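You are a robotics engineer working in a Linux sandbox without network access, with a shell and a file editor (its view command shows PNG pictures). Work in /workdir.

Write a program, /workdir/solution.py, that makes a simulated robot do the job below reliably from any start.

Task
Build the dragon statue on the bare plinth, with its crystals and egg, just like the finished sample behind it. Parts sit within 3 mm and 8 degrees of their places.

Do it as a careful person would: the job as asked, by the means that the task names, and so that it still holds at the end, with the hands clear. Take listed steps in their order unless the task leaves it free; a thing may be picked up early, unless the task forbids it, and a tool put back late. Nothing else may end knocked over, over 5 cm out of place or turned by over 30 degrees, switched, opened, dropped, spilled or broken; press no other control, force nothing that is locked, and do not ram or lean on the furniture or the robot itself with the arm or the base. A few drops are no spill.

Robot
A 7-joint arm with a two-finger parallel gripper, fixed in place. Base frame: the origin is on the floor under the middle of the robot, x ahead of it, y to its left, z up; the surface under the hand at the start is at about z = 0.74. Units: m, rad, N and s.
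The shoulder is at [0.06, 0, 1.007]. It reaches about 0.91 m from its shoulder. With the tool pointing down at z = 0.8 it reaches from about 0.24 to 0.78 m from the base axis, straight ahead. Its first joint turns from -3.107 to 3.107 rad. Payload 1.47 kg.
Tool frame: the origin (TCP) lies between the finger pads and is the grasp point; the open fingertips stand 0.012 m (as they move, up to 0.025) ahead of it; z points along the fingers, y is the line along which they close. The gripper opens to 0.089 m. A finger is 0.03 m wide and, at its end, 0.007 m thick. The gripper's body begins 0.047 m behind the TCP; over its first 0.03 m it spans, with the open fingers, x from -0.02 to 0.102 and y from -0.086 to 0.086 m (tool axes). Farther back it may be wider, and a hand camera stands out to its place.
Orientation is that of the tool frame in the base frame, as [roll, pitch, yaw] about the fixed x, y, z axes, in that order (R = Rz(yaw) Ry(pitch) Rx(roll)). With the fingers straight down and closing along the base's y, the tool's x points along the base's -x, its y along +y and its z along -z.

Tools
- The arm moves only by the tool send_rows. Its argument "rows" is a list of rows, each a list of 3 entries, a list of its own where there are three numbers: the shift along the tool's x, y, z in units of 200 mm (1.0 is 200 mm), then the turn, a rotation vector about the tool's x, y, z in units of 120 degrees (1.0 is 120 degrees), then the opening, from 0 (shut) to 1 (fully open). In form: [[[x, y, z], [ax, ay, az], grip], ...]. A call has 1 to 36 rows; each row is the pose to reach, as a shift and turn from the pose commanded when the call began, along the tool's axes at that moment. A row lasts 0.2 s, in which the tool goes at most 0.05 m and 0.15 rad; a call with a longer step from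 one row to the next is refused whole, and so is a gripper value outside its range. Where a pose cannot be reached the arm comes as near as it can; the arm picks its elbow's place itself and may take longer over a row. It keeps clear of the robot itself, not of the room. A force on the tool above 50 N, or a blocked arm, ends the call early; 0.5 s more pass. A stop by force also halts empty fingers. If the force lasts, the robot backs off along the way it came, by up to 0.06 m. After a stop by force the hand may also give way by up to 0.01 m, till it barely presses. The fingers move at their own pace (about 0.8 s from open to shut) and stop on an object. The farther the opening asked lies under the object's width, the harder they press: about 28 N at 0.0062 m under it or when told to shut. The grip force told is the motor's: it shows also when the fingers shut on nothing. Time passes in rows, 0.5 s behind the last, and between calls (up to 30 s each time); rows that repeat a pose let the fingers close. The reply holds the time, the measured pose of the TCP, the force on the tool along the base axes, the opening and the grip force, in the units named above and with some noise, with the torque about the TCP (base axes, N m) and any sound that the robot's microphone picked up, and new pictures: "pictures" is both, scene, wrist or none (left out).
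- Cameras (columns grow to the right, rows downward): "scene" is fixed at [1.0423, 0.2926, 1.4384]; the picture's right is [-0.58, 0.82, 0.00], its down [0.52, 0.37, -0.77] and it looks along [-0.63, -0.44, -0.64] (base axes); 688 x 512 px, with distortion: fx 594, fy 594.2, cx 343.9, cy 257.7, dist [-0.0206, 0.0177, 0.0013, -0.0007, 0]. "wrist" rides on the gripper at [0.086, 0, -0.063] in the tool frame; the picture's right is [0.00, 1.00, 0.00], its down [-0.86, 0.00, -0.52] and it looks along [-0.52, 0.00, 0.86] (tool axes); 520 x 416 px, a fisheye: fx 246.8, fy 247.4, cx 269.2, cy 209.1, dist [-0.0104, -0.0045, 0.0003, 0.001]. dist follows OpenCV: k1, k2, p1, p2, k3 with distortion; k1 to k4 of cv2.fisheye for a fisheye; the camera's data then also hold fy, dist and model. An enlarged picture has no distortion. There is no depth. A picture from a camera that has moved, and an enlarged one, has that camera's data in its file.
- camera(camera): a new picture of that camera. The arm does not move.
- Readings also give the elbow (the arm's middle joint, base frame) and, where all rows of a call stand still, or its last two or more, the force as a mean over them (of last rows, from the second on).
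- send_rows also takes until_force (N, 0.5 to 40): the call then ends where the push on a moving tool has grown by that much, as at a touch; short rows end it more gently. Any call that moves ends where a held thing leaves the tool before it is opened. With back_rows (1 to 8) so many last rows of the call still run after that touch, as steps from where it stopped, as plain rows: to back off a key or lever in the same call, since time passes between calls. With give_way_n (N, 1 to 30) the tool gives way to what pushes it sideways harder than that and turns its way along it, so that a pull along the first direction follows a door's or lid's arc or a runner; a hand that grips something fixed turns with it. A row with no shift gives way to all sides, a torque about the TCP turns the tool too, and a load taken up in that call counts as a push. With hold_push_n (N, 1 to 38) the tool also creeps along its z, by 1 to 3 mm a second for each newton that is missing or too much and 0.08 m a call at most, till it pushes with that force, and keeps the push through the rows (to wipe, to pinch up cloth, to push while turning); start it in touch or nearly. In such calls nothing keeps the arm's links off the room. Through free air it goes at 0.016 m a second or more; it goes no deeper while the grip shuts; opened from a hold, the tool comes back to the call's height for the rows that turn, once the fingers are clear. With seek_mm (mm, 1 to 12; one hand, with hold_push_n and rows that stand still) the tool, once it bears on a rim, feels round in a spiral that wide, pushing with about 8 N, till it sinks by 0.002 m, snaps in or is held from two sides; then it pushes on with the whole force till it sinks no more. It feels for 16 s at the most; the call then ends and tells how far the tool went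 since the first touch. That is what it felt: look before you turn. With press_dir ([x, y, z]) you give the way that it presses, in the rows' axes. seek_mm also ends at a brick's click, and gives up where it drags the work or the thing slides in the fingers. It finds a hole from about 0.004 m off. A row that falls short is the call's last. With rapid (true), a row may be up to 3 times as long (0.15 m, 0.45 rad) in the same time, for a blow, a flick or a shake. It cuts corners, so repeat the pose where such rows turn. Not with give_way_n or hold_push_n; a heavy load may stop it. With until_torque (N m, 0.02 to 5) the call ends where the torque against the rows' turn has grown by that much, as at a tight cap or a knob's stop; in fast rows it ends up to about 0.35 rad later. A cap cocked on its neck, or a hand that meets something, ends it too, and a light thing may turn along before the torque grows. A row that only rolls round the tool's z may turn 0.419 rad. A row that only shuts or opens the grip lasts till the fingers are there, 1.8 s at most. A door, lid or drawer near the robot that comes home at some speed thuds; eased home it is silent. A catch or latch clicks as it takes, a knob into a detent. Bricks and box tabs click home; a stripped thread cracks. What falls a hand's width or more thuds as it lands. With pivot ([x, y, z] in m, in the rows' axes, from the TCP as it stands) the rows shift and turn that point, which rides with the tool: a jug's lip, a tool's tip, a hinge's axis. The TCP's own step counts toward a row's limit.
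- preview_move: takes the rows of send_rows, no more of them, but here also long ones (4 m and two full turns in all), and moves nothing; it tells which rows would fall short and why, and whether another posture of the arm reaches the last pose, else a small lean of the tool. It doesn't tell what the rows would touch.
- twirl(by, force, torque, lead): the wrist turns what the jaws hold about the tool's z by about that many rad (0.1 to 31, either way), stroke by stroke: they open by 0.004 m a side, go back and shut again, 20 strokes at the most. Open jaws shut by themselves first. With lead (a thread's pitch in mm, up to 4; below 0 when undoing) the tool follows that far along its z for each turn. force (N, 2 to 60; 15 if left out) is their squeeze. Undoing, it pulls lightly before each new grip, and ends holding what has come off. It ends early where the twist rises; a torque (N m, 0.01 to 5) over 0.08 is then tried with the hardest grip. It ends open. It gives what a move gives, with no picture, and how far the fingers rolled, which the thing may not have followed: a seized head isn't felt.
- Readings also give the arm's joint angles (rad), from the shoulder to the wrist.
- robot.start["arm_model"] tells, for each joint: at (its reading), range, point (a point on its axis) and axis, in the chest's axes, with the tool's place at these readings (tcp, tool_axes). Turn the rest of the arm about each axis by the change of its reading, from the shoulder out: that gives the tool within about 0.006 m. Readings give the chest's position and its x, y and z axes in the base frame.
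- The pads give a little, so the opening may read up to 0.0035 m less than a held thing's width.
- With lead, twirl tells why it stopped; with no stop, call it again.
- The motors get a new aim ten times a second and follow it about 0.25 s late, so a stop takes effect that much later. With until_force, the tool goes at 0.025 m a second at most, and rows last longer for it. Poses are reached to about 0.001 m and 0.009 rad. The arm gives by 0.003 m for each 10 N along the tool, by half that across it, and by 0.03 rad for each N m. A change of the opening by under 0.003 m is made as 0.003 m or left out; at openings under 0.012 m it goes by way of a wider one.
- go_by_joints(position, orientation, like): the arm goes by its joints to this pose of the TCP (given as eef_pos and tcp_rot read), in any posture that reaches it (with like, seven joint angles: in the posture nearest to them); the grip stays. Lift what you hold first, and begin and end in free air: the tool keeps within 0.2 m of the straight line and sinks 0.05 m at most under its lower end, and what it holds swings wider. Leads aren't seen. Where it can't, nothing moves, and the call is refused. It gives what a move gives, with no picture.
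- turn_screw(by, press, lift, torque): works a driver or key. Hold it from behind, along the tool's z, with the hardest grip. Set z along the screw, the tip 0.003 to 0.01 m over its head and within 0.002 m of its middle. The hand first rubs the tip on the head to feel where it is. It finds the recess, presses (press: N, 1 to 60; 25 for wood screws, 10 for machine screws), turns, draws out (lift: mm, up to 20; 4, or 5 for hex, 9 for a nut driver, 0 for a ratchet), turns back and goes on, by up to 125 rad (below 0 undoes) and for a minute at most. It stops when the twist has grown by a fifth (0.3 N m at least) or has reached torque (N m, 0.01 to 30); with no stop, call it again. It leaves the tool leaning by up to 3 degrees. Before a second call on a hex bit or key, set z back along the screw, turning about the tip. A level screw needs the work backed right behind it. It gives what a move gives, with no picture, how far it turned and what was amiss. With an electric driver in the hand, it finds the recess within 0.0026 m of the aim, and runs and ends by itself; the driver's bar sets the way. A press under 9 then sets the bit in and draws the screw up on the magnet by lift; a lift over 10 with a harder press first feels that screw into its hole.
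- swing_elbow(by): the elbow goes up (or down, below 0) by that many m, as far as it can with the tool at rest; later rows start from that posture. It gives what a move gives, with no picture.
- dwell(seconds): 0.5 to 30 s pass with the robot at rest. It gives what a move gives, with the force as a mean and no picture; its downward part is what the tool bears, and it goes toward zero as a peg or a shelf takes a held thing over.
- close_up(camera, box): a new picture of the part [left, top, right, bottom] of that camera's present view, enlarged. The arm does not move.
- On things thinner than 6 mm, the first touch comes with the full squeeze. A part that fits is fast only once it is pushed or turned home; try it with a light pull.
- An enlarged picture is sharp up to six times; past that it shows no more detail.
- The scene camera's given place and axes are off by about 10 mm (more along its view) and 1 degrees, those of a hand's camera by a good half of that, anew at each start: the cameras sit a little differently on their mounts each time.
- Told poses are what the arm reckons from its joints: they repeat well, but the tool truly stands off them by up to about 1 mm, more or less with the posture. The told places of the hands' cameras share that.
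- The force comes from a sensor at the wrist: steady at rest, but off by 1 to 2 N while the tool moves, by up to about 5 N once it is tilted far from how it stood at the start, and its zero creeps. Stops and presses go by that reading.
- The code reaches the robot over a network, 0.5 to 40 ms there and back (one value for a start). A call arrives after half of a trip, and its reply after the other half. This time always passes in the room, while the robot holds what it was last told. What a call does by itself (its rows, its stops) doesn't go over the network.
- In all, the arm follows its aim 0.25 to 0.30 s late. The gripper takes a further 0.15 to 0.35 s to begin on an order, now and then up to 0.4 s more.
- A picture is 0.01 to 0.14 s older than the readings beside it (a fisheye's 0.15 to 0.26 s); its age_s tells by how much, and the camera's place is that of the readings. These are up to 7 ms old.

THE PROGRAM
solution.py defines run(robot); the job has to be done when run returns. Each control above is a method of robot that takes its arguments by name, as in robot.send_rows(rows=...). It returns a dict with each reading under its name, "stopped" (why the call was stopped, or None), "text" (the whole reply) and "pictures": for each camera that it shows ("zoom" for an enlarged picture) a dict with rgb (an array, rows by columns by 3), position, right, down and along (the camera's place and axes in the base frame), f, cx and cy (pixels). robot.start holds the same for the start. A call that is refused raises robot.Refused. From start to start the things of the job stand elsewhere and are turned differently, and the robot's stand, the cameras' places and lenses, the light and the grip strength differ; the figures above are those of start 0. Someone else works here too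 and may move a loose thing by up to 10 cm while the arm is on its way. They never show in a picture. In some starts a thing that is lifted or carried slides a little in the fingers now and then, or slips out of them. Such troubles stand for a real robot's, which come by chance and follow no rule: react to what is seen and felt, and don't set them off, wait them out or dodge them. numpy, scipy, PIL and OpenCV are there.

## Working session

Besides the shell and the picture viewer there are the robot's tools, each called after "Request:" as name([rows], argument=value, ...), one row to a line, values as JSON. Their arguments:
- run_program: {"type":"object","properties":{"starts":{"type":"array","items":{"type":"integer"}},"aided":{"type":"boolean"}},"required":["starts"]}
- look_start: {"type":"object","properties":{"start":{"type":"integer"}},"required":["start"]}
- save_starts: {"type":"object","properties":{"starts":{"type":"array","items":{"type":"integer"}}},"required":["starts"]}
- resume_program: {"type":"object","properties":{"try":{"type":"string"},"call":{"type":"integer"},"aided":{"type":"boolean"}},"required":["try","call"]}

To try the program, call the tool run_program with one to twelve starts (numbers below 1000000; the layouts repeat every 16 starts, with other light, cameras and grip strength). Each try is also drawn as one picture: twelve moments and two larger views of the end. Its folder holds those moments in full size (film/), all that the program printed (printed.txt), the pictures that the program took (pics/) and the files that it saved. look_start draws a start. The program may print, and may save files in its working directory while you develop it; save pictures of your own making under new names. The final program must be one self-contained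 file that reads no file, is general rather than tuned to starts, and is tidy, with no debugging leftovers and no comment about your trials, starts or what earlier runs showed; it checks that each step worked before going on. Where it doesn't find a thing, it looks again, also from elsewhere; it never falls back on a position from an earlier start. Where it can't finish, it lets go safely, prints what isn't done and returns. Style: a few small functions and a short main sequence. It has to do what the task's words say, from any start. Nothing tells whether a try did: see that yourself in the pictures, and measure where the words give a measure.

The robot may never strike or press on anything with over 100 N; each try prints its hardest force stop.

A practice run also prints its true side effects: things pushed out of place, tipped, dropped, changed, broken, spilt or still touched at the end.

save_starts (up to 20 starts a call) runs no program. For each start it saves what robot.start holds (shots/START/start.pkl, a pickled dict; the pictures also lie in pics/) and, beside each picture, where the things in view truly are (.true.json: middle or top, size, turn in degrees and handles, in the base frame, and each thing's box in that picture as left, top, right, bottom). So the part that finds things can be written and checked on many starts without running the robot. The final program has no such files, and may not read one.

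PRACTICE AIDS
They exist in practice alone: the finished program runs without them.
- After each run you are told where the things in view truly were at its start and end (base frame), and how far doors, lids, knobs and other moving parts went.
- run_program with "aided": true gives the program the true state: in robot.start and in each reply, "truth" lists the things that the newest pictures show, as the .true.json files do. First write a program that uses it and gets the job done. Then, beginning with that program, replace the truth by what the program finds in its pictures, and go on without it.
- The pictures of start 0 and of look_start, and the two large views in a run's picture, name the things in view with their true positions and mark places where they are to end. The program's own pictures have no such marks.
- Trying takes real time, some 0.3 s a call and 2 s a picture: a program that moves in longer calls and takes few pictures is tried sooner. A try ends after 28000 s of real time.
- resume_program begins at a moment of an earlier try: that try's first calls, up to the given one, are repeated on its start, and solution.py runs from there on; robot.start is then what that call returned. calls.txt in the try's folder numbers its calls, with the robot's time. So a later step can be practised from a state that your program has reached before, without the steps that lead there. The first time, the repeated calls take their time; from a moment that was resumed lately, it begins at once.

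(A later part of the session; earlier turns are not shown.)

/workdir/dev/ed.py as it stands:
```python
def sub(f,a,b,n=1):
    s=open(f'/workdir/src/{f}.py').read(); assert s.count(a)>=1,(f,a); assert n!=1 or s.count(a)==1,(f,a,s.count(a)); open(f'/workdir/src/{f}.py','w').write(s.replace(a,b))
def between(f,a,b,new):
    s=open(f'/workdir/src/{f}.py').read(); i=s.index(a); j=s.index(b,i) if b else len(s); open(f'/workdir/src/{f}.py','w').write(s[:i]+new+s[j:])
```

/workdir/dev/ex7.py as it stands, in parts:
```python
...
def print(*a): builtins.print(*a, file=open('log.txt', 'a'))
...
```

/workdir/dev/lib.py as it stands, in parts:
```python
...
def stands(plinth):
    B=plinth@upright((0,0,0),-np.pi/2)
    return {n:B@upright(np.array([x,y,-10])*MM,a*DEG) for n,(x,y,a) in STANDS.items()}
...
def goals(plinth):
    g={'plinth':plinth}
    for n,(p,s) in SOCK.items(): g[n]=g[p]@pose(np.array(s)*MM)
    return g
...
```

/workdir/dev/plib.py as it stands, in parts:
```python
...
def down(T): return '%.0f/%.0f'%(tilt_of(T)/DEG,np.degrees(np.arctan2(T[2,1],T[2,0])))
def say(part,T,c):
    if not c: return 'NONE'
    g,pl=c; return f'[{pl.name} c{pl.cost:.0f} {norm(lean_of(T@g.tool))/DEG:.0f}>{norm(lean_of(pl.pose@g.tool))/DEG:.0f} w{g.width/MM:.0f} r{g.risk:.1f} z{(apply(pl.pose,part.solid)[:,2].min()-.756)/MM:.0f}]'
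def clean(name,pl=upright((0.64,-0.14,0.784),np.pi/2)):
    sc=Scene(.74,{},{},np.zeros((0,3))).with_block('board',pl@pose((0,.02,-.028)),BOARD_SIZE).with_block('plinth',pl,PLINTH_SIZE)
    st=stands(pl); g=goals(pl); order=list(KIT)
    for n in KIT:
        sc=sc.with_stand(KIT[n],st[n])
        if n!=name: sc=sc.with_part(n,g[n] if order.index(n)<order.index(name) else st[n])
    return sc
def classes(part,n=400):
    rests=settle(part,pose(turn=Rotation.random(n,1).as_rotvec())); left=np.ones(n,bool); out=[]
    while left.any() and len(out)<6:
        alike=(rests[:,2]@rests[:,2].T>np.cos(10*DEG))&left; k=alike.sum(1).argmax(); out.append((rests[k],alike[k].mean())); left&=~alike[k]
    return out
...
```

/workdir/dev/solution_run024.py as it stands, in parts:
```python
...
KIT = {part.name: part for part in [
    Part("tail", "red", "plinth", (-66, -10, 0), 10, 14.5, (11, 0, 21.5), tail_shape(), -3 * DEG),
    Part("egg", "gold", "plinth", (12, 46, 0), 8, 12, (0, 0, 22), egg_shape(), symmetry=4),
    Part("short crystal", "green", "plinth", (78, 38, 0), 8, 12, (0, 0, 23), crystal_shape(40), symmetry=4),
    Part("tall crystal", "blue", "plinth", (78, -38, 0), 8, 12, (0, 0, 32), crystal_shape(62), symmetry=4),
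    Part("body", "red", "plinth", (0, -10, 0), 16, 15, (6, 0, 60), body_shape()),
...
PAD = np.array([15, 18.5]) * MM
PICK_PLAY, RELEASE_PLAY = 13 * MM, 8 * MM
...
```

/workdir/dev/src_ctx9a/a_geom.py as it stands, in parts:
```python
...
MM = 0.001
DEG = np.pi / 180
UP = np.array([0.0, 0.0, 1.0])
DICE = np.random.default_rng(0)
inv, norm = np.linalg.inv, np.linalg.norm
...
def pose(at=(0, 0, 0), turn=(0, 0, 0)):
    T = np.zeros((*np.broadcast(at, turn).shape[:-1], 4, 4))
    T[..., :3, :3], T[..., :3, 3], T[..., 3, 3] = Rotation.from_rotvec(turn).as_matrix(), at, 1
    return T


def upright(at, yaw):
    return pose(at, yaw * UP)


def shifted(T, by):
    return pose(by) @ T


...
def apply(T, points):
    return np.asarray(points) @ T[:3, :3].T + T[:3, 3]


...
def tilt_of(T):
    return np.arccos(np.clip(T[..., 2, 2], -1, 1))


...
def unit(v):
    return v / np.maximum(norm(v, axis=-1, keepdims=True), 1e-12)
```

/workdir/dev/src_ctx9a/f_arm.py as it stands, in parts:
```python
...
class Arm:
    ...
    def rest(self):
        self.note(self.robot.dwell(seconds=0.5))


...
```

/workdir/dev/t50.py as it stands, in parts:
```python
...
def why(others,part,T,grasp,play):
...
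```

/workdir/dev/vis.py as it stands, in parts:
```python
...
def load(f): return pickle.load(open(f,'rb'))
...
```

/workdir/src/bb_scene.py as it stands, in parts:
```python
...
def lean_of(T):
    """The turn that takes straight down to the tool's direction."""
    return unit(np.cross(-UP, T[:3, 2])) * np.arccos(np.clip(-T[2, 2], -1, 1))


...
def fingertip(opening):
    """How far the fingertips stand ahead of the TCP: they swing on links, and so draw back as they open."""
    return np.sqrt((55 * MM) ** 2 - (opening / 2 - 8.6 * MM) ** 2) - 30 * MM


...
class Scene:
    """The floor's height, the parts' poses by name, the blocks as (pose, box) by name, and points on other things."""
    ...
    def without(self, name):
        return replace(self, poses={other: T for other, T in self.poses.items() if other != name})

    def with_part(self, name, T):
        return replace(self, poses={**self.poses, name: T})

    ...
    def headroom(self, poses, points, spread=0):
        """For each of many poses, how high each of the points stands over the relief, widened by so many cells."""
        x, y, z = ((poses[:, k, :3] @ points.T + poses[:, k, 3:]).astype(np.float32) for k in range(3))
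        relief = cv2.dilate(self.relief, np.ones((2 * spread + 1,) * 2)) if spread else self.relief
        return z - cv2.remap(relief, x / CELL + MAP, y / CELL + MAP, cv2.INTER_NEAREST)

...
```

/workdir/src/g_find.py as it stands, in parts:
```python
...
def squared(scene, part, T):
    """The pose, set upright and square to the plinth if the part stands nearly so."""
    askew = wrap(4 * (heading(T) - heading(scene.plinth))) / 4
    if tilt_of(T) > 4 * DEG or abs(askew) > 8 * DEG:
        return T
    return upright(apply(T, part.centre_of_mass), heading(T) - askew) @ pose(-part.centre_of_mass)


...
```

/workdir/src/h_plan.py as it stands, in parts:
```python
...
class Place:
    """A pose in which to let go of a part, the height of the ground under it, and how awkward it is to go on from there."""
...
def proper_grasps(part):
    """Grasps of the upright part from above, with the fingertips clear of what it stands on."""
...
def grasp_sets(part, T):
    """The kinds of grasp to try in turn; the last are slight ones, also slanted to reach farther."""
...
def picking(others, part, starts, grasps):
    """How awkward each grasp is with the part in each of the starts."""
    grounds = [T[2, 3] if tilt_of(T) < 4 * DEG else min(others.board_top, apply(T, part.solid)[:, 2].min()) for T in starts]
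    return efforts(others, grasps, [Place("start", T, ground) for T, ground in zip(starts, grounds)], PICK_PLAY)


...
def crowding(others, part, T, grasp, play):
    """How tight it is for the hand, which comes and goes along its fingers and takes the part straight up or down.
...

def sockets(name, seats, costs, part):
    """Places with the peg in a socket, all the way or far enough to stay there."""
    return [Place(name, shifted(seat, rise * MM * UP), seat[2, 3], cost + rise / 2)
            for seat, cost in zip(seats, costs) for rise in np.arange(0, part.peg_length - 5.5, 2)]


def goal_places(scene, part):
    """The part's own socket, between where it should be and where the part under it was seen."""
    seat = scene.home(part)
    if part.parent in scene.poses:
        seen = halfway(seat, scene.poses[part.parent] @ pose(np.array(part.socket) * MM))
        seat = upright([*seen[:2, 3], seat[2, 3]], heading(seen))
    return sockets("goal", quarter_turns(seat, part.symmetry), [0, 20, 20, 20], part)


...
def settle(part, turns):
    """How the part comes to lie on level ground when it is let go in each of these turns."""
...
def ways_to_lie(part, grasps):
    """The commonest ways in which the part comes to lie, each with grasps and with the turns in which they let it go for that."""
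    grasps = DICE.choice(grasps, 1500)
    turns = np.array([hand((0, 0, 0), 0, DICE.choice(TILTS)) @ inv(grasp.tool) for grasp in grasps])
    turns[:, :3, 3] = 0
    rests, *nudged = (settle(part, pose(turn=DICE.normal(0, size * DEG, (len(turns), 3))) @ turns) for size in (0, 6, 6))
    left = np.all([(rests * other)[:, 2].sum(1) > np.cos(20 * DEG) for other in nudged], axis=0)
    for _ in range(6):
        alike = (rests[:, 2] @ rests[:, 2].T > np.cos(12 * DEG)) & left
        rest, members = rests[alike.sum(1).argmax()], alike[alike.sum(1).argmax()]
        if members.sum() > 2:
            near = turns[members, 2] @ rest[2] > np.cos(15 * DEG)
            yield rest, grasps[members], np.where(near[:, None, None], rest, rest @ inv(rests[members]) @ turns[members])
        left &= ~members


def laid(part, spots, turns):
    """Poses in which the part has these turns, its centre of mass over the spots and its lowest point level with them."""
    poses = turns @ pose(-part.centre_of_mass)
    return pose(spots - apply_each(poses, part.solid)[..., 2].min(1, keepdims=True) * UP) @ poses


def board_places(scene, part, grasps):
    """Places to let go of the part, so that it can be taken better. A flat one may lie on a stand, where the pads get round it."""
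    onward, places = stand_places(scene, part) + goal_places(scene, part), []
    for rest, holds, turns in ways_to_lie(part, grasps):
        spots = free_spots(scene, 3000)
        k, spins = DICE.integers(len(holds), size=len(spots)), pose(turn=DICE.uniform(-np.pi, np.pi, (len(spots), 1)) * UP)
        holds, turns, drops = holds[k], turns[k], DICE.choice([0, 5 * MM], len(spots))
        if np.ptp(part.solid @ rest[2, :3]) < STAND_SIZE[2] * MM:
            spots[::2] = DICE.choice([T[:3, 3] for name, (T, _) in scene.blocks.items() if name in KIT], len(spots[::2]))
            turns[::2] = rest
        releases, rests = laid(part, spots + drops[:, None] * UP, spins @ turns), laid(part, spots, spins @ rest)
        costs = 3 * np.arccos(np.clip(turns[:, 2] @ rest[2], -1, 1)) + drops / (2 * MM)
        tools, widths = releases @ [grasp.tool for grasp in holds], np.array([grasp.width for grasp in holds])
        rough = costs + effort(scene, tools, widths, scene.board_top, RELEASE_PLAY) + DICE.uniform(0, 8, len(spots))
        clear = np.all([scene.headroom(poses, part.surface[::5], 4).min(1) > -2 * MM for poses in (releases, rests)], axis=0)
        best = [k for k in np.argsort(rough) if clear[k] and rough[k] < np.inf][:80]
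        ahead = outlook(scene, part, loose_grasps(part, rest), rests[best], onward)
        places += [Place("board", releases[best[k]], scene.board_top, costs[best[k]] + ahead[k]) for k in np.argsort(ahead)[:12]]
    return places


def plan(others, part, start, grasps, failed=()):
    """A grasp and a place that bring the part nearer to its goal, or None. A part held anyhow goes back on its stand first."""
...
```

```bash
cd /workdir && for s in 81 83; do awk '/==== egg/,/==== short/' runs/025_start$s/log.txt | grep -E "identify|plan |fit_in_hand" | sed 's/\[[^]]*\] yaw/yaw/' | cut -c1-215; done; for s in 80 85; do awk '/==== egg/,/==== short/' runs/025_start$s/log.txt | grep -E "identify|INJECT"| cut -c1-200; done;  awk '/==== short/,/==== tall/' runs/025_start78/log.txt | grep -E "identify|INJECT"| cut -c1-200; for f in runs/02[2-5]*/log.txt; do grep -m2 " calibrate" $f | tail -1 | awk '{print $3,$4,$5,$6,$7}' ; done | tr '\n' ';'
```

```text
 836.7 plan goal cost 0.0 rise 0 lean 8 roll 1.2 width 24.9 risk 0.0 ()  | pick lean 7 roll 1.8 of 116 (0.2s)
 905.0 identify egg 0.85 yaw 22 tilt 104.2 | err [ 0.9 -1.3 -1.8] true yaw 163.0 tilt 104 age 0 p149 k19 (7.2s)
 947.5 plan NONE () k20 (3.4s)
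 947.5 plan NONE () k21 (4.0s)
 947.5 plan board cost 13.9 rise 14 lean 6 roll 0.8 width 45.2 risk 9.5 () k22 | pick lean 56 roll 1.5 of 16560 (3.4s)
1004.1 fit_in_hand 0.90 162 tip [-0.6 -0.1 -2.2] turn [-0.4 -1.6  4.5] open 45.2 yaw 139 tilt 115.5 | err [-0.3 -1.1  0.5] true yaw -43.0 tilt 114 age 0 k23 (0.1s)
1062.2 identify egg 0.88 yaw -115 tilt 104.7 | err [-0.  -2.3 -2. ] true yaw -110.0 tilt 104 age 0 p175 k24 (5.5s)
1101.9 plan stand cost 3.1 rise 6 lean 42 roll -0.4 width 25.0 risk 3.7 () k25 | pick lean 63 roll -0.7 of 8506 (0.2s)
1142.9 fit_in_hand 0.80 89 tip [-0.9  1.4 -1.3] turn [-0.3 -2.5  4.8] open 25.6 yaw -106 tilt 22.4 | err [-0.2  0.   0.5] true yaw -118.0 tilt 25 age 0 k26 (0.1s)
1142.9 plan board cost 13.2 rise 11 lean 0 roll 0.2 width 25.6 risk 3.7 [] k27 (3.9s)
1240.6 identify egg 0.74 yaw -129 tilt 104.0 | err [ 0.4 -0.3 -1.3] true yaw -129.0 tilt 104 age 0 p207 k28 (15.3s)
1282.3 plan stand cost 3.1 rise 6 lean 41 roll -1.1 width 24.9 risk 3.8 () k29 | pick lean 63 roll 0.3 of 8308 (0.4s)
1326.8 fit_in_hand 0.89 94 tip [-0.1  0.6 -1.9] turn [-1.1 -0.2  1.6] open 25.6 yaw -49 tilt 58.7 | err [-0.1 -0.5  1.1] true yaw -48.0 tilt 59 age 0 k30 (0.1s)
1326.8 plan board cost 14.1 rise 12 lean 21 roll -0.3 width 25.6 risk 3.8 [] k31 (1.8s)
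1392.2 identify egg 0.83 yaw 52 tilt 104.5 | err [-0.1 -1.5 -1.2] true yaw -133.0 tilt 104 age 0 p233 k32 (7.5s)
1437.6 plan stand cost 3.0 rise 6 lean 41 roll -1.2 width 24.9 risk 4.0 () k33 | pick lean 63 roll -0.0 of 8126 (0.3s)
1479.2 fit_in_hand 0.80 87 tip [ 0.2  0.3 -1.9] turn [-1.8  0.3 -0.2] open 25.6 yaw 4 tilt 16.8 | err [ 0.8 -0.3  1.2] true yaw -164.0 tilt 16 age 0 k34 (0.1s)
1479.2 plan board cost 12.9 rise 11 lean 0 roll -0.1 width 25.6 risk 4.0 [] k35 (2.4s)
1545.7 identify egg 0.92 yaw -78 tilt 104.1 | err [-0.3 -1.5 -1.5] true yaw -111.0 tilt 104 age 0 p259 k36 (7.7s)
 446.2 plan goal cost 3.0 rise 6 lean 0 roll -1.7 width 24.9 risk 0.0 ()  | pick lean 0 roll -1.1 of 116 (1.5s)
 520.5 identify egg 0.91 yaw -158 tilt 103.8 | err [ 1.2 -1.2  0.2] true yaw 22.0 tilt 104 age 0 p95 k9 (6.3s)
 560.7 plan board cost 11.4 rise 15 lean 2 roll -0.1 width 25.1 risk 1.5 () k10 | pick lean 0 roll -2.1 of 8212 (4.3s)
 598.5 fit_in_hand 0.88 74 tip [-0.   1.5 -0.5] turn [-1.5 -0.8  3.3] open 25.6 yaw 73 tilt 85.3 | err [-0.4 -0.1  0.8] true yaw -104.0 tilt 86 age 0 k11 (0.1s)
 659.1 identify egg 0.90 yaw -98 tilt 103.7 | err [0.9 0.  0. ] true yaw -97.0 tilt 104 age 0 p121 k12 (5.7s)
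 701.0 plan stand cost 3.2 rise 6 lean 41 roll -0.1 width 25.1 risk 4.0 () k13 | pick lean 63 roll -0.2 of 8056 (0.2s)
 742.4 fit_in_hand 0.89 89 tip [-1.3  0.3 -1.3] turn [-0.2  0.1  0.7] open 25.6 yaw 170 tilt 24.1 | err [-0.2 -0.1  1.5] true yaw 169.0 tilt 24 age 0 k14 (0.1s)
 742.4 plan board cost 12.2 rise 9 lean 21 roll -0.4 width 25.6 risk 4.0 [] k15 (2.4s)
 809.9 identify egg 0.89 yaw 80 tilt 103.8 | err [ 0.3 -0.1  0.2] true yaw -99.0 tilt 104 age 0 p147 k16 (6.8s)
 850.4 plan stand cost 3.0 rise 6 lean 41 roll -1.7 width 25.0 risk 3.8 () k17 | pick lean 63 roll -0.4 of 8174 (0.3s)
 892.5 fit_in_hand 0.89 101 tip [-1.3  0.7 -1.3] turn [-0.1 -0.2  3.3] open 25.2 yaw -6 tilt 21.8 | err [0.4 0.  1.4] true yaw 173.0 tilt 22 age 0 k18 (0.1s)
 892.5 plan board cost 13.4 rise 11 lean 14 roll 0.2 width 25.2 risk 3.8 [] k19 (3.1s)
 960.6 identify egg 0.22 yaw 40 tilt 157.8 | err [-108.9   -4.9   91.2] true yaw -132.0 tilt 104 age 0 p173 k20 (6.8s)
 992.1 identify egg 0.92 yaw -133 tilt 104.3 | err [ 0.6  0.3 -0.5] true yaw -132.0 tilt 104 age 0 p179 k21 (5.8s)
1031.1 plan stand cost 3.1 rise 6 lean 50 roll -1.8 width 25.1 risk 5.2 () k22 | pick lean 54 roll 0.6 of 7996 (0.3s)
1072.8 fit_in_hand 0.88 89 tip [-0.5 -0.3 -0.1] turn [ 0.4 -1.  -0.2] open 25.6 yaw -100 tilt 48.5 | err [ 0.1 -1.1  0.9] true yaw -100.0 tilt 49 age 0 k23 (0.1s)
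1072.8 plan stand cost 3.1 rise 6 lean 49 roll -1.8 width 25.6 risk 5.2 [] k24 (0.0s)
 508.9 INJECT drop egg [ 667.9 -114.9  901.6] opening 0.0 call 333
 564.2 identify egg 0.89 [823.    7.5 755.3] yaw -114 tilt 103.5 | err [ 0.7  1.1 -0.4] true yaw 64.0 tilt 104 age 0 p93 k6 (7.0s)
 569.7 INJECT drop egg [549.7  57.6 902.2] opening 0.0 call 401
 620.0 identify egg 0.91 [545.3  53.3 771.6] yaw -62 tilt 104.1 | err [ 0.4 -0.8 -0.2] true yaw -35.0 tilt 104 age 0 p93 k6 (6.8s)
1145.8 INJECT drop short crystal [656.1 -88.5 887.8] opening 0.0 call 747
1196.2 identify short crystal 0.90 [ 613.3 -156.3  763.6] yaw 21 tilt 87.3 | err [ 1.2  0.6 -0.7] true yaw -69.0 tilt 87 age 0 p226 k19 (5.8s)
[ 690.6 -138.5 783.4] 89.72;[ 540.1 -190.7 783.6] 89.65;[ 639.9 -141. 783.2] 90.15;[ 589.3 -190.2 784. ];[ 640. -191.9 785.5] 89.19;[590.4 -90.7 783.3] 89.80 mount;[ 541.6 -139.6 783.5] 89.44;[ 640.9 -190.2 783.5] 89.65;[ 591. -189.1 783.6] 90.21;[ 639.3 -190.1 784.2] 89.45;[ 638.8 -190.5 783.8] 89.32;[ 689.7 -188.9 783.3] 89.64;[ 639.6 -140.4 783.3] 90.06;[ 590.1 -190.1 783.5] 90.03;[ 689.9 -193.1 783.8] 89.35;[ 639.7 -189.8 783.3] 89.50;[ 690.9 -139.9 783.5] 89.87;[ 540. -189. 784.3] 89.47;[ 640.8 -139.6 784.4] 89.92;[ 590.8 -191.6 783.3] 89.40;[ 641.1 -190.5 783.7] 90.14;[591.4 -90.1 784.5] 89.74 mount;[ 540.8 -140.1 783.3] 89.83;[ 640.1 -191.5 783.4] 89.92;
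```

```bash
cd /workdir && cat > dev/t56.py <<'EOF'
exec(open("/workdir/dev/t50.py").read().split("if __na"+"me__")[0])
def nones(runs,name):
    for R in sorted(glob.glob(f'runs/{runs}')):
        L=[l.split() for l in open(R+'/log.txt') if ' plan NONE' in l]; seen=set()
        for w in L:
            k=[x for x in w if x.startswith('k') and x[1:].isdigit()][0]; d=NS(**load(f'{R}/k{int(k[1:]):03d}_plan.pkl'))
            if d.part==name and d.start is not None and d.n not in seen: seen.add(d.n); yield R,k,Scene(**d.others),d.start
if __name__=='__main__':
  part=KIT[sys.argv[1]]
  for R,k,sc,T in nones('025*',part.name):
    for G in list(grasp_sets(part,T))[:2]:
        c=picking(sc,part,[T],G)[0]; ok=[j for j in np.flatnonzero(c<25)]
        print(R[-2:],k,down(T),apply(T,part.centre_of_mass),'n',len(G),'finite',np.isfinite(c).sum(),'open',len(ok),Counter(why(sc,part,T,G[j],PICK_PLAY) for j in DICE.permutation(ok)[:150]).most_common(5),flush=True)
EOF
python3 dev/t56.py tail
```

```text
78 k5 144/78 [ 0.54 -0.15  0.77] n 636 finite 69 open 59 [('ok', 58), ('things 3', 1)]
78 k5 144/78 [ 0.54 -0.15  0.77] n 1706 finite 427 open 358 [('ok', 150)]
79 k2 140/65 [ 0.44 -0.26  0.77] n 910 finite 160 open 8 [('ok', 8)]
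79 k2 140/65 [ 0.44 -0.26  0.77] n 2002 finite 635 open 38 [('ok', 33), ('points box1', 2), ('ground box0', 2), ('points box0', 1)]
81 k10 145/85 [ 0.57 -0.23  0.79] n 652 finite 597 open 224 [('ground box0', 82), ('ok', 68)]
81 k10 145/85 [ 0.57 -0.23  0.79] n 1678 finite 1497 open 759 [('ok', 92), ('ground box0', 57), ('own 0', 1)]
81 k15 128/61 [ 0.5  -0.21  0.77] n 4530 finite 1706 open 0 []
81 k15 128/61 [ 0.5  -0.21  0.77] n 7370 finite 3236 open 60 [('ok', 52), ('ground box0', 3), ('points box0', 2), ('ground box1', 1), ('ground box7', 1)]
82 k3 163/86 [ 0.76 -0.18  0.76] n 1350 finite 154 open 4 [('ground box7', 1), ('ground box0', 1), ('points box7', 1), ('ok', 1)]
82 k3 163/86 [ 0.76 -0.18  0.76] n 2830 finite 492 open 51 [('ok', 46), ('ground box7', 2), ('things 6', 1), ('ground box0', 1), ('points box7', 1)]
82 k7 141/70 [ 0.54 -0.21  0.77] n 866 finite 142 open 21 [('ok', 21)]
82 k7 141/70 [ 0.54 -0.21  0.77] n 1998 finite 620 open 61 [('ok', 60), ('points box7', 1)]
83 k5 144/84 [ 0.49 -0.07  0.77] n 864 finite 117 open 29 [('ok', 29)]
83 k5 144/84 [ 0.49 -0.07  0.77] n 2070 finite 547 open 147 [('ok', 140), ('points box0', 6), ('points box7', 1)]
84 k2 139/65 [0.47 0.01 0.77] n 944 finite 173 open 0 []
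84 k2 139/65 [0.47 0.01 0.77] n 2014 finite 631 open 0 []
```

```bash
cd /workdir && cat > dev/t57.py <<'EOF'
exec(open("/workdir/dev/plib.py").read())
part=KIT['tail']
for R in sorted(glob.glob('runs/025*')):
    for f in sorted(glob.glob(R+'/k*_plan.pkl')):
        d=NS(**load(f))
        if d.part!='tail' or not d.choice or d.start is None: continue
        tool,w,T=d.choice
        if tilt_of(T)<.1: continue
        turn=T.copy(); turn[:3,3]=0
        out=[Counter(down(r) for r in settle(part,pose(turn=DICE.normal(0,s*DEG,(60,3)))@turn)).most_common(3) for s in (5,)]
        print(R[-2:],f[-13:-9],down(d.start),'release',down(T),'z%.0f'%(apply(T,part.solid)[:,2].min()/MM-756),'w%.0f'%(w/MM),'pads',apply(tool,(fingertip(w)-PAD[1])*UP)/MM,out)
# map of basins
th,az=np.meshgrid(np.arange(10,180,10),np.arange(-180,180,10),indexing='ij')
up=np.stack([np.sin(th*DEG)*np.cos(az*DEG),np.sin(th*DEG)*np.sin(az*DEG),np.cos(th*DEG)],-1).reshape(-1,3)
turns=pose(turn=unit(np.cross(up,UP))*np.arccos(up[:,2:]))
r=settle(part,turns)[:,2,:3]; cl=[c[0][2,:3] for c in classes(part)]; print([down(c[0]) for c in classes(part)])
lab=(r@np.array(cl).T).argmax(1).reshape(th.shape)
print('    '+''.join('%-6d'%a for a in az[0,::6]))
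for t,row in zip(th[:,0],lab): print('%3d '%t+''.join('.ABCDEF'[k] for k in row))
EOF
python3 dev/t57.py
```

```text
78 k002 141/69 release 114/-54 z4 w34 pads [ 8.08  0.56 -1.59] [[('59/-102', 4), ('141/66', 3), ('49/-75', 3)]]
78 k007 144/78 release 136/65 z-1 w34 pads [ 9.82 -0.02 -4.87] [[('141/66', 45), ('144/74', 15)]]
78 k011 143/68 release 137/65 z-1 w35 pads [ 5.72  3.17 -0.03] [[('141/66', 48), ('144/74', 12)]]
78 k015 139/64 release 58/25 z4 w65 pads [ 0.8  25.91 13.79] [[('141/66', 11), ('113/63', 4), ('105/62', 3)]]
79 k003 140/65 release 116/-47 z5 w35 pads [ 5.13 14.46 -3.5 ] [[('141/66', 15), ('44/-4', 12), ('49/-76', 2)]]
81 k006 143/79 release 121/-65 z4 w11 pads [ -1.34  -7.07 -22.59] [[('60/-103', 14), ('141/66', 4), ('60/-104', 3)]]
81 k012 145/85 release 105/-52 z4 w17 pads [-18.86  21.29  -0.22] [[('60/-103', 8), ('52/-87', 4), ('50/-79', 4)]]
82 k004 163/86 release 112/-51 z4 w10 pads [  0.39   6.68 -29.2 ] [[('44/-4', 8), ('48/-69', 4), ('50/-80', 3)]]
83 k002 140/65 release 109/-49 z5 w35 pads [ 8.54  0.65 -2.2 ] [[('44/-4', 8), ('54/-91', 4), ('50/-79', 3)]]
['141/66', '70/-123', '56/-96', '44/-4', '48/-72', '80/60']
    -180  -120  -60   0     60    120   
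 10 BBBBBBBBBBBBBBBBBDBDDDDDDDDDDBBBBBBB
 20 BBBBBBBBBBBBBBBBBDDDCCCCCCCCCCDDBBBB
 30 AAABBBBBBBBBBBBBBDDCCCEEEE......AAAA
 40 AAAAABBBBBBBBBBBBDCCEEE..........AAA
 50 AAAAAABBBBBBBBBBBDCEE............AAA
 60 AAAAAABBBBBBBBBBDCCE.............AAA
 70 AAAAAAABBBBBBBBBDCEE..............AA
 80 AAAAAAAABBBBBBBDCEE...............AA
 90 AAAAAAAABBBBBBBDCE.................A
100 AAAAAAAAABBBBBDC...................A
110 AAAAAAAAABBBBDE.....................
120 .AAAAAAAAABBDE......................
130 ...AAAAAAAAB........................
140 ......AA............................
150 ....................................
160 ....................................
170 ....................................
```

```bash
cd /workdir && awk '/==== body/,0' runs/025_start84/log.txt | cut -c1-260 | head -12; n=$(grep -n "left the tool" runs/025_start84/calls.txt | head -1); echo "$n" | cut -c1-300; sed -n '905,935p' runs/025_start84/calls.txt | cut -c1-170; grep -h -B3 -A1 "left the tool" runs/025_start{79,81}/log.txt | cut -c1-220
```

```text
1363.1 ==== body call 876
1379.2 locate body 0.89 [435.9  60.  773.1] yaw 90 tilt 0.1 | err [ 0.9  0.1 -0.5] true yaw -90.0 tilt 0 age 0 p211 (1.8s)
1379.2 plan goal cost 0.0 rise 0 lean 0 roll 1.3 width 49.1 risk 0.0 ()  | pick lean 0 roll 1.7 of 58 (0.1s)
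1393.8 pick True opening 48.4 of 49.1 call 894 (0.0s)
1398.0       STOP send_rows stopped in row 5: the held thing left the tool; the commanded pose is now the measured one
1399.0 see_in_hand GONE (0.3s)
1482.3 identify body 0.38 [505.8 142.6 787. ] yaw -10 tilt 72.8 | err [ 265.1 -435.7  757.3] true yaw 104.0 tilt 112 age 0 p230 k23 (12.6s)
1519.6 identify body 0.23 [205.3 277.1 827.5] yaw 79 tilt 46.9 | err [ -33.2 -338.2  811.6] true yaw 104.0 tilt 112 age 0 p236 k24 (13.2s)
1556.3 identify body 0.18 [206.5 285.6 936.6] yaw -4 tilt 156.9 | err [ -41.8 -307.   872.9] true yaw 104.0 tilt 112 age 0 p242 k25 (12.8s)
1644.2 identify body 0.13 [573.1 340.7 807.8] yaw 19 tilt 75.2 | err [ 334.  -286.4  777.1] true yaw 104.0 tilt 112 age 0 p260 k26 (13.4s)
1681.4 identify body 0.10 [521.8 147.7 761.4] yaw 180 tilt 88.6 | err [ 264.6 -425.9  723.2] true yaw 104.0 tilt 112 age 0 p266 k27 (13.6s)
1742.8 identify body 0.27 [808.  -28.2 855.5] yaw 133 tilt 58.1 | err [ 535.2 -648.5  834.3] true yaw 104.0 tilt 112 age 0 p278 k28 (14.0s)

905 1406.7 s camera
906 1409.8 s send_rows
907 1410.8 s dwell
908 1410.8 s camera
909 1413.0 s send_rows
910 1414.1 s dwell
911 1414.1 s camera
912 1416.9 s send_rows
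913 1418.0 s dwell
914 1418.0 s camera
915 1420.0 s send_rows
916 1421.0 s dwell
917 1421.1 s camera
918 1428.9 s send_rows
919 1430.7 s send_rows
920 1431.7 s dwell
921 1431.7 s camera
922 1435.1 s send_rows
923 1436.2 s dwell
924 1436.2 s camera
925 1437.4 s send_rows
926 1439.3 s go_by_joints
927 1440.5 s send_rows
928 1441.5 s dwell
929 1441.5 s camera
930 1445.4 s send_rows
931 1446.4 s dwell
932 1446.4 s camera
933 1448.4 s send_rows
934 1449.5 s dwell
935 1449.5 s camera
2915.1 locate neck 0.92 [ 529.7 -458.9  773.8] yaw 179 tilt 0.1 | err [-0.9  1.1 -0.1] true yaw 0.0 tilt 0 age 0 p382 (0.8s)
2915.1 plan goal cost 0.0 rise 0 lean 0 roll -1.9 width 21.6 risk 0.0 ()  | pick lean 0 roll 2.4 of 58 (0.0s)
2933.7 pick True opening 21.9 of 21.6 call 2019 (0.1s)
2938.2       STOP send_rows stopped in row 8: the held thing left the tool; the commanded pose is now the measured one
2939.2 see_in_hand GONE (0.2s)
--
3807.9 locate left wing 0.89 [685.7  67.5 772.5] yaw 90 tilt 0.3 | err [ 0.5 -2.5 -1.9] true yaw -90.0 tilt 0 age 0 p537 (1.7s)
3807.9 plan goal cost 0.0 rise 0 lean 2 roll -1.4 width 11.2 risk 0.0 ()  | pick lean 2 roll -0.9 of 58 (1.8s)
3824.2 pick True opening 12.4 of 11.2 call 2533 (0.0s)
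3828.3       STOP send_rows stopped in row 5: the held thing left the tool; the commanded pose is now the measured one
3832.0 INJECT drop left wing [678.6  56.  978. ] opening 0.0 call 2540
```

View /workdir/runs/025_start84/film.png

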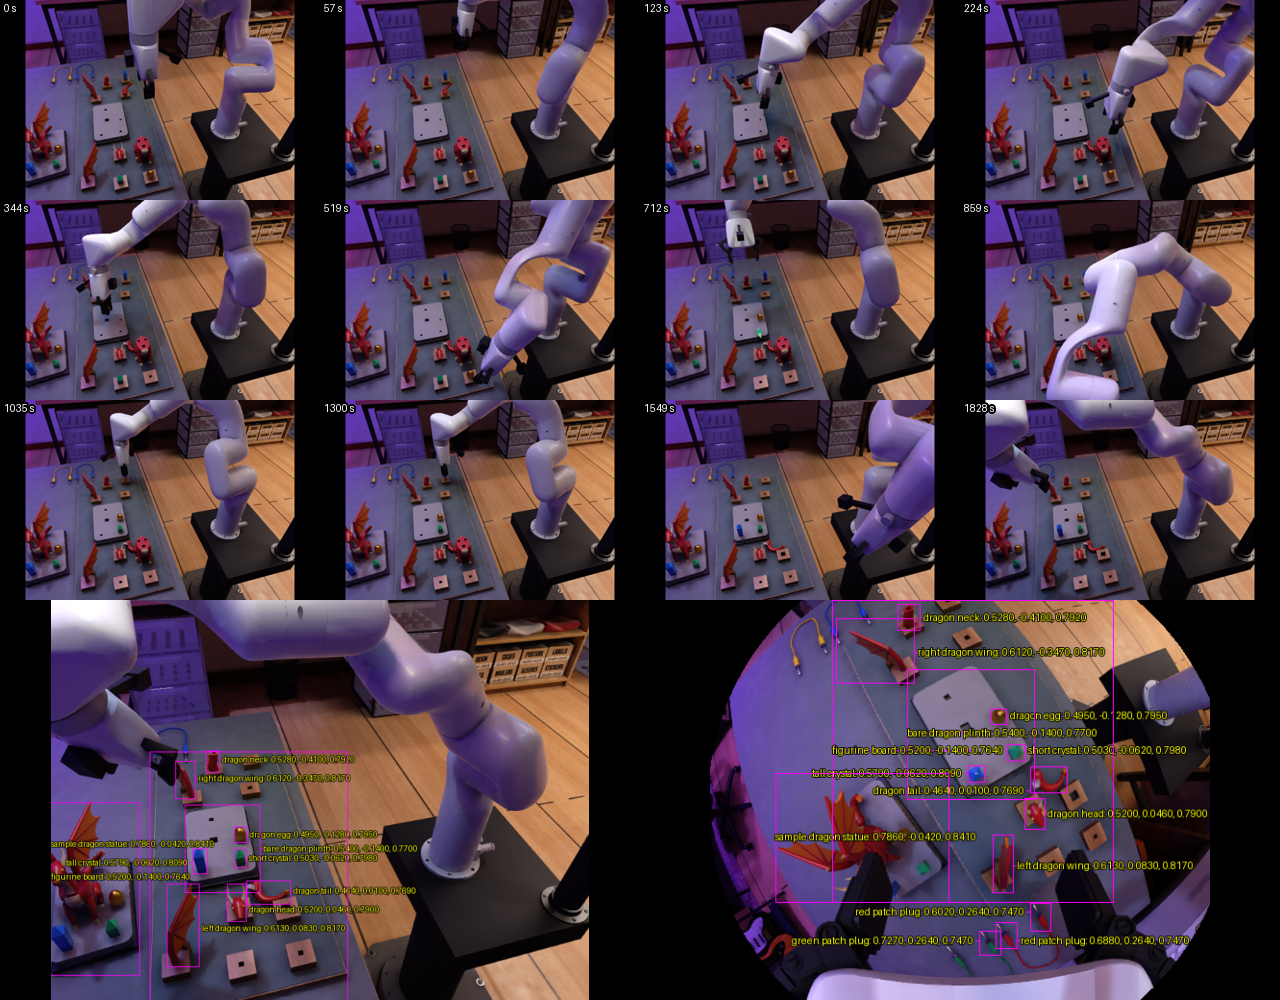

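```bash
cd /workdir && cat > /tmp/e5.py <<'EOF'
exec(open('/workdir/dev/ed.py').read())
sub('g_find','if tilt_of(T) > 4 * DEG or abs(askew) > 8 * DEG:','if tilt_of(T) > 4 * DEG or (abs(askew) > 8 * DEG and part.symmetry == 1):')
sub('h_plan','scene.headroom(poses, part.surface[::5], 4)','scene.headroom(poses, part.solid[::5], 4)')
between('h_plan','def sockets(','def goal_places(','''def sockets(name, seats, costs, part):
    """Places with the peg in a socket, all the way or far enough to stay there."""
    return [Place(name, shifted(seat, rise * MM * UP), seat[2, 3], cost + rise / 2 + 2 * max(rise + 8 - part.peg_length, 0))
            for seat, cost in zip(seats, costs) for rise in np.arange(0, part.peg_length - 3.5, 2)]


''')
sub('h_plan','''    rests, *nudged = (settle(part, pose(turn=DICE.normal(0, size * DEG, (len(turns), 3))) @ turns) for size in (0, 6, 6))
    left = np.all([(rests * other)[:, 2].sum(1) > np.cos(20 * DEG) for other in nudged], axis=0)
''','''    rests, *nudged = (settle(part, pose(turn=np.radians([x, y, 0])) @ turns) for x, y in [(0, 0), (0, 12), (0, -12), (8, 0), (-8, 0)])
    left = np.all([(rests * other)[:, 2].sum(1) > np.cos(60 * DEG) for other in nudged], axis=0)
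''')
sub('h_plan','DICE.choice([0, 5 * MM], len(spots))','DICE.choice([0, 5, 10, 16], len(spots)) * MM')
sub('h_plan','costs = 3 * np.arccos(np.clip(turns[:, 2] @ rest[2], -1, 1)) + drops / (2 * MM)','costs = 8 * np.arccos(np.clip(turns[:, 2] @ rest[2], -1, 1)) + drops / (4 * MM)')
EOF
python3 /tmp/e5.py; cat > dev/t58.py <<'EOF'
exec(open("/workdir/dev/plib.py").read())
for x,y in [(.54,-.09),(.59,-.19),(.64,-.14),(.69,-.19),(.69,-.09)]:
    pl=upright((x,y,.784),np.pi/2); s=f'{x} {y}'
    for name,part in KIT.items():
        if name in('body',): continue
        sc=clean('head',pl).with_part('head',goals(pl)['head']).without(name)
        if name=='neck': sc=sc.without('head')
        T=stands(pl)[name]; c=plan(sc,part,T,proper_grasps(part))
        s+=' '+name[:2]+(' NONE' if not c else f' {c[1].name[0]}{norm(lean_of(T@c[0].tool))/DEG:.0f}/{max(crowding(sc,part,T,c[0],PICK_PLAY),crowding(sc,part,c[1].pose,c[0],RELEASE_PLAY)):.0f}')
    print(s,flush=True)
EOF
cat > dev/t59.py <<'EOF'
exec(open("/workdir/dev/plib.py").read())
def chain(others,part,T):
    s=down(T); ok=False
    for step in range(4):
        t=time.time(); j,c=next(((j,c) for j,G in enumerate(grasp_sets(part,T)) if (c:=plan(others,part,T,G))),(9,None)); s+=f' set{j} '+say(part,T,c)+'%.0fs'%(time.time()-t)
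        if not c or c[1].name!='board': ok=bool(c); break
        P_=c[1].pose; turn=P_.copy(); turn[:3,3]=0; rest=settle(part,turn[None]); low=apply(P_,part.solid)[:,2].min()
        T=laid(part,np.r_[apply(P_,part.centre_of_mass)[:2],.774 if low>.773 else .756][None],rest)[0]; s+=' '+down(P_)+'~'+down(T)
    return ok,s
for name in sys.argv[1].split(','):
  for R in sorted(glob.glob('runs/'+sys.argv[2])):
    seen=set()
    for f in sorted(glob.glob(R+'/k*_plan.pkl')):
        d=NS(**load(f))
        if d.part==name and d.start is not None and tilt_of(d.start)>.5 and d.n not in seen and len(seen)<int(sys.argv[3]):
            seen.add(d.n); print(R[-2:],f[-13:-9],name,*chain(Scene(**d.others),KIT[name],d.start),flush=True)
EOF
(timeout 570 python3 dev/t58.py > /tmp/a.txt 2>&1; timeout 400 python3 dev/t59.py egg '025*' 3 >> /tmp/a.txt 2>&1) &  timeout 570 python3 dev/t59.py tail '025*' 2 > /tmp/b.txt 2>&1; wait; cat /tmp/a.txt /tmp/b.txt
```

```text
0.54 -0.09 ta s0/0 eg s0/0 sh g28/0 ta g25/9 ne g0/0 ri g2/7 le g0/8 he g0/1
0.59 -0.19 ta s0/0 eg g23/6 sh g28/0 ta g30/9 ne g0/0 ri g0/7 le g0/8 he g0/1
0.64 -0.14 ta s0/0 eg s0/0 sh g28/0 ta g30/9 ne g0/0 ri g5/9 le g2/7 he g0/1
0.69 -0.19 ta s0/0 eg g23/6 sh g28/0 ta g30/9 ne g20/5 ri s23/0 le g8/8 he g0/1
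0.69 -0.09 ta s0/0 eg s0/0 sh g28/0 ta g30/9 ne g2/1 ri s10/0 le g12/8 he g0/1
80 k007 egg False 104/90 set9 NONE53s
81 k020 egg True 104/-180 set2 [board c13 56>9 w45 r9.5 z4]19s 90/-132~87/-127 set0 [stand c2 63>24 w25 r2.5 z9]1s
81 k025 egg True 105/40 set0 [stand c2 63>42 w25 r5.3 z9]1s
81 k029 egg True 104/82 set0 [stand c2 63>41 w25 r5.3 z9]1s
82 k014 egg True 104/-103 set0 [stand c2 63>41 w25 r5.4 z9]1s
83 k010 egg True 104/-59 set0 [board c13 9>16 w25 r1.5 z5]8s 86/-72~87/-77 set0 [stand c2 63>24 w25 r2.3 z10]1s
83 k013 egg True 104/119 set0 [stand c2 63>41 w25 r5.5 z10]1s
83 k017 egg True 104/-57 set0 [stand c2 63>41 w25 r5.2 z10]1s
84 k008 egg True 91/-76 set0 [stand c2 54>37 w25 r5.0 z9]1s
85 k007 egg False 104/-140 set9 NONE32s
78 k002 tail True 141/69 set0 [board c19 63>45 w34 r5.7 z-1]5s 98/-63~60/-103 set0 [stand c0 0>60 w15 r6.9 z3]1s
78 k005 tail False 144/78 set0 [board c43 0>2 w12 r4.8 z9]3s 144/74~144/74 set0 [board c41 9>12 w13 r6.1 z4]3s 141/66~141/66 set0 [board c40 0>0 w13 r9.1 z-1]3s 141/66~141/66 set0 [board c40 0>0 w13 r9.1 z-1]3s 141/66~141/66
79 k002 tail True 140/65 set0 [board c41 0>2 w13 r6.6 z5]5s 141/66~141/66 set0 [board c40 0>0 w35 r6.4 z-0]3s 141/66~141/66 set0 [board c22 45>52 w34 r7.3 z5]4s 106/-59~60/-102 set0 [stand c0 0>60 w20 r5.6 z3]1s
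79 k006 tail True 59/-102 set0 [stand c0 0>59 w21 r5.4 z3]1s
80 k002 tail True 86/-11 set0 [stand c0 54>48 w11 r7.3 z4]1s
81 k002 tail True 60/-103 set0 [stand c0 0>60 w15 r6.9 z2]1s
81 k006 tail True 143/79 set0 [board c19 36>63 w11 r8.3 z-1]4s 118/-101~71/-123 set0 [stand c0 18>54 w15 r6.2 z2]1s
82 k003 tail True 163/86 set0 [board c19 18>63 w10 r6.7 z-1]4s 116/-94~71/-123 set0 [stand c0 18>54 w15 r6.2 z3]1s
82 k007 tail True 141/70 set0 [board c41 0>2 w18 r3.7 z4]5s 141/66~141/66 set0 [board c22 54>53 w34 r6.2 z9]4s 97/-63~60/-103 set0 [stand c0 0>60 w15 r6.9 z3]1s
83 k002 tail True 140/65 set0 [board c19 54>55 w35 r5.7 z5]4s 94/-59~60/-103 set0 [stand c0 0>60 w15 r6.8 z3]1s
83 k005 tail False 144/84 set0 [board c41 0>11 w18 r7.2 z5]4s 141/66~141/66 set0 [board c41 0>6 w13 r9.2 z5]5s 144/74~144/74 set0 [board c41 9>9 w13 r6.0 z5]5s 144/74~144/74 set0 [board c40 9>9 w13 r6.1 z-0]3s 144/74~144/74
84 k002 tail True 139/65 set3 [board c42 15>0 w38 r12.8 z-1]29s 125/59~141/66 set0 [board c19 54>47 w34 r6.1 z-1]5s 100/-57~60/-103 set0 [stand c0 0>60 w15 r6.9 z3]1s
85 k002 tail True 62/-111 set0 [stand c0 0>62 w13 r7.4 z3]1s
```

```bash
cd /workdir && cat > dev/t58.py <<'EOF'
exec(open("/workdir/dev/plib.py").read())
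for x,y in [(.54,-.09),(.59,-.19),(.64,-.14),(.69,-.19),(.69,-.09)]:
  for nxt in ('neck','right wing','left wing'):
    pl=upright((x,y,.784),np.pi/2); s=f'{x} {y} before {nxt}:'
    for name in ('tail','egg','short crystal','tall crystal'):
        part=KIT[name]; sc=clean(nxt,pl).with_part(nxt,stands(pl)[nxt]).without(name)
        T=stands(pl)[name]; c=plan(sc,part,T,proper_grasps(part))
        s+=' '+name[:2]+(' NONE' if not c else f' {c[1].name[0]}{norm(lean_of(T@c[0].tool))/DEG:.0f}/{max(crowding(sc,part,T,c[0],PICK_PLAY),crowding(sc,part,c[1].pose,c[0],RELEASE_PLAY)):.0f}')
    print(s,flush=True)
EOF
python3 dev/t58.py;  awk '/==== left wing/,0' runs/025_start79/log.txt | grep -vE "calibrate|match_pl|follow_pl" | sed 's/true yaw.*age 0//' | cut -c1-190 | head -32
```

```text
0.54 -0.09 before neck: ta g15/8 eg g5/2 sh g8/0 ta g0/0
0.54 -0.09 before right wing: ta s0/0 eg g35/8 sh g10/0 ta g32/0
0.54 -0.09 before left wing: ta s0/0 eg g35/8 sh g10/0 ta g32/0
0.59 -0.19 before neck: ta g17/9 eg g5/2 sh g8/0 ta g0/0
0.59 -0.19 before right wing: ta s0/0 eg g15/5 sh g10/0 ta g20/5
0.59 -0.19 before left wing: ta s0/0 eg g15/5 sh g10/0 ta g20/5
0.64 -0.14 before neck: ta g17/9 eg g5/2 sh g8/0 ta g0/0
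0.64 -0.14 before right wing: ta s0/0 eg g35/8 sh g10/0 ta g18/9
0.64 -0.14 before left wing: ta s0/0 eg g35/8 sh g10/0 ta g18/9
0.69 -0.19 before neck: ta g17/9 eg g5/2 sh g8/0 ta g2/0
0.69 -0.19 before right wing: ta s0/0 eg g35/8 sh g10/0 ta s2/0
0.69 -0.19 before left wing: ta s0/0 eg g35/8 sh g10/0 ta s2/0
0.69 -0.09 before neck: ta g15/8 eg g5/2 sh g8/0 ta g0/0
0.69 -0.09 before right wing: ta s0/0 eg g35/8 sh g10/0 ta s0/0
0.69 -0.09 before left wing: ta s0/0 eg g35/8 sh g10/0 ta s0/0
3635.5 ==== left wing call 2456
3652.4 locate left wing 0.27 [633.7  72.  779.8] yaw 87 tilt 1.6 | err [13.5 25.9 33.6]  p487 (1.6s)
3700.9 identify left wing 0.91 [627.6  61.4 794.4] yaw 104 tilt 52.6 | err [-0.5  1.1 -1.8]  p499 k53 (15.0s)
3700.9 plan stand cost 0.0 rise 0 lean 8 roll -0.9 width 10.3 risk 2.1 () k54 | pick lean 45 roll -1.0 of 5912 (1.3s)
3739.0    closed p500 p501 opening 11.1 force [ 0.1  0.1 -0.1] [627.6  61.4 795.6] yaw 104 tilt 52.6 | err [ 0.5  1.1 -0.5] 
3740.8 pick True opening 11.1 of 10.3 call 2515 (0.1s)
3746.8 INJECT drop left wing [596.8  11.6 864.9] opening 0.0 call 2521
3746.8 see_in_hand GONE (0.2s)
3807.6 identify left wing 0.91 [625.4  60.4 790.4] yaw 102 tilt 49.0 | err [-0.5  1.5 -1. ]  p514 k55 (16.0s)
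3860.7 plan stand cost 0.0 rise 0 lean 31 roll -0.9 width 10.7 risk 1.8 () k56 | pick lean 18 roll -1.0 of 6748 (1.6s)
3879.3    closed p522 p523 opening 11.1 force [-0.3  0.4  0.2] [625.4  60.4 791.5] yaw 102 tilt 49.0 | err [0.5 1.5 0.1] 
3881.2 pick True opening 11.1 of 10.7 call 2599 (0.1s)
3902.1 fit_in_hand 0.83 539 tip [-1.2  1.3 -2.4] turn [-1.6  0.3 -0.1] open 11.1 [611.3 -49.8 884. ] yaw 20 tilt 35.9 | err [-0.8  0.7  0.1]  k57 (0.5s)
3902.1 plan stand cost 0.1 rise 0 lean 31 roll 2.3 width 11.1 risk 1.8 [] k58 (0.0s)
3918.7 sink 14.6 (0.0s)
3928.6 sink 14.4 (0.0s)
3938.5 sink 14.2 (0.0s)
3948.4 sink 14.2 (0.0s)
3962.3 sink 13.8 (0.0s)
3963.1 plug_in False (0.2s)
3984.5 fit_in_hand 0.77 449 tip [ 9.5  0.3 -8.8] turn [ 0.8 11.5 -1. ] open 11.7 [ 610.5 -423.6  931.3] yaw 13 tilt 46.7 | err [-1.8  0.4  1.5]  k59 (7.5s)
3984.5 plan stand cost 0.1 rise 0 lean 43 roll 2.3 width 11.7 risk 1.8 ['stand'] k60 (0.1s)
4010.3 sink 11.1 (0.0s)
4019.3 sink 10.6 (0.0s)
4025.5 sink 9.8 (0.0s)
4031.5 sink 9.9 (0.0s)
4037.8 sink 9.6 (0.0s)
4052.9 sink 9.3 (0.0s)
4058.6 sink 9.0 (0.0s)
4064.6 sink 8.9 (0.0s)
4070.6 sink 8.8 (0.0s)
4077.1 sink 8.4 (0.0s)
```

```bash
cd /workdir; ls; ls dev src; wc -l src/*.py; cmp solution.py dev/solution_run024.py && echo same
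```

```text
dev
pics
runs
shots
solution.py
src
start0
v
dev:
b_kit_first.py
base.py
build.py
cal4.npy
ed.py
ex1.py
ex10.py
ex11.py
ex12.py
ex13.py
ex14.py
ex15.py
ex2.py
ex3.py
ex4.py
ex5.py
ex6.py
ex7.py
ex8.py
ex9.py
hooks.py
lg.sh
lib.py
log.sh
model.py
mont.py
mot.py
plib.py
refine.py
sets.pkl
solution_run024.py
src_ctx4a
src_ctx5a
src_ctx5b
src_ctx6
src_ctx8a
src_ctx9a
src_run022
sumy.py
t1.py
t10.py
t11.py
t12.py
t13.py
t14.py
t15.py
t16.py
t17.py
t18.py
t19.py
t2.py
t20.py
t21.py
t22.py
t23.py
t24.py
t25.py
t26.py
t27.py
t28.py
t29.py
t3.py
t30.py
t31.py
t32.py
t33.py
t34.py
t35.py
t36.py
t4.py
t40.py
t41.py
t42.py
t43.py
t44.py
t45.py
t46.py
t47.py
t48.py
t49.py
t5.py
t50.py
t51.py
t52.py
t53.py
t54.py
t55.py
t56.py
t57.py
t58.py
t59.py
t6.py
t7.py
t8.py
t9.py
vis.py

src:
a_geom.py
b_kit.py
bb_scene.py
c_pic.py
d_plinth.py
e_fit.py
f_arm.py
g_find.py
h_plan.py
i_hand.py
j_job.py
   79 src/a_geom.py
  139 src/b_kit.py
  212 src/bb_scene.py
   76 src/c_pic.py
   74 src/d_plinth.py
  193 src/e_fit.py
  166 src/f_arm.py
  200 src/g_find.py
  249 src/h_plan.py
  176 src/i_hand.py
   55 src/j_job.py
 1619 total
same
```

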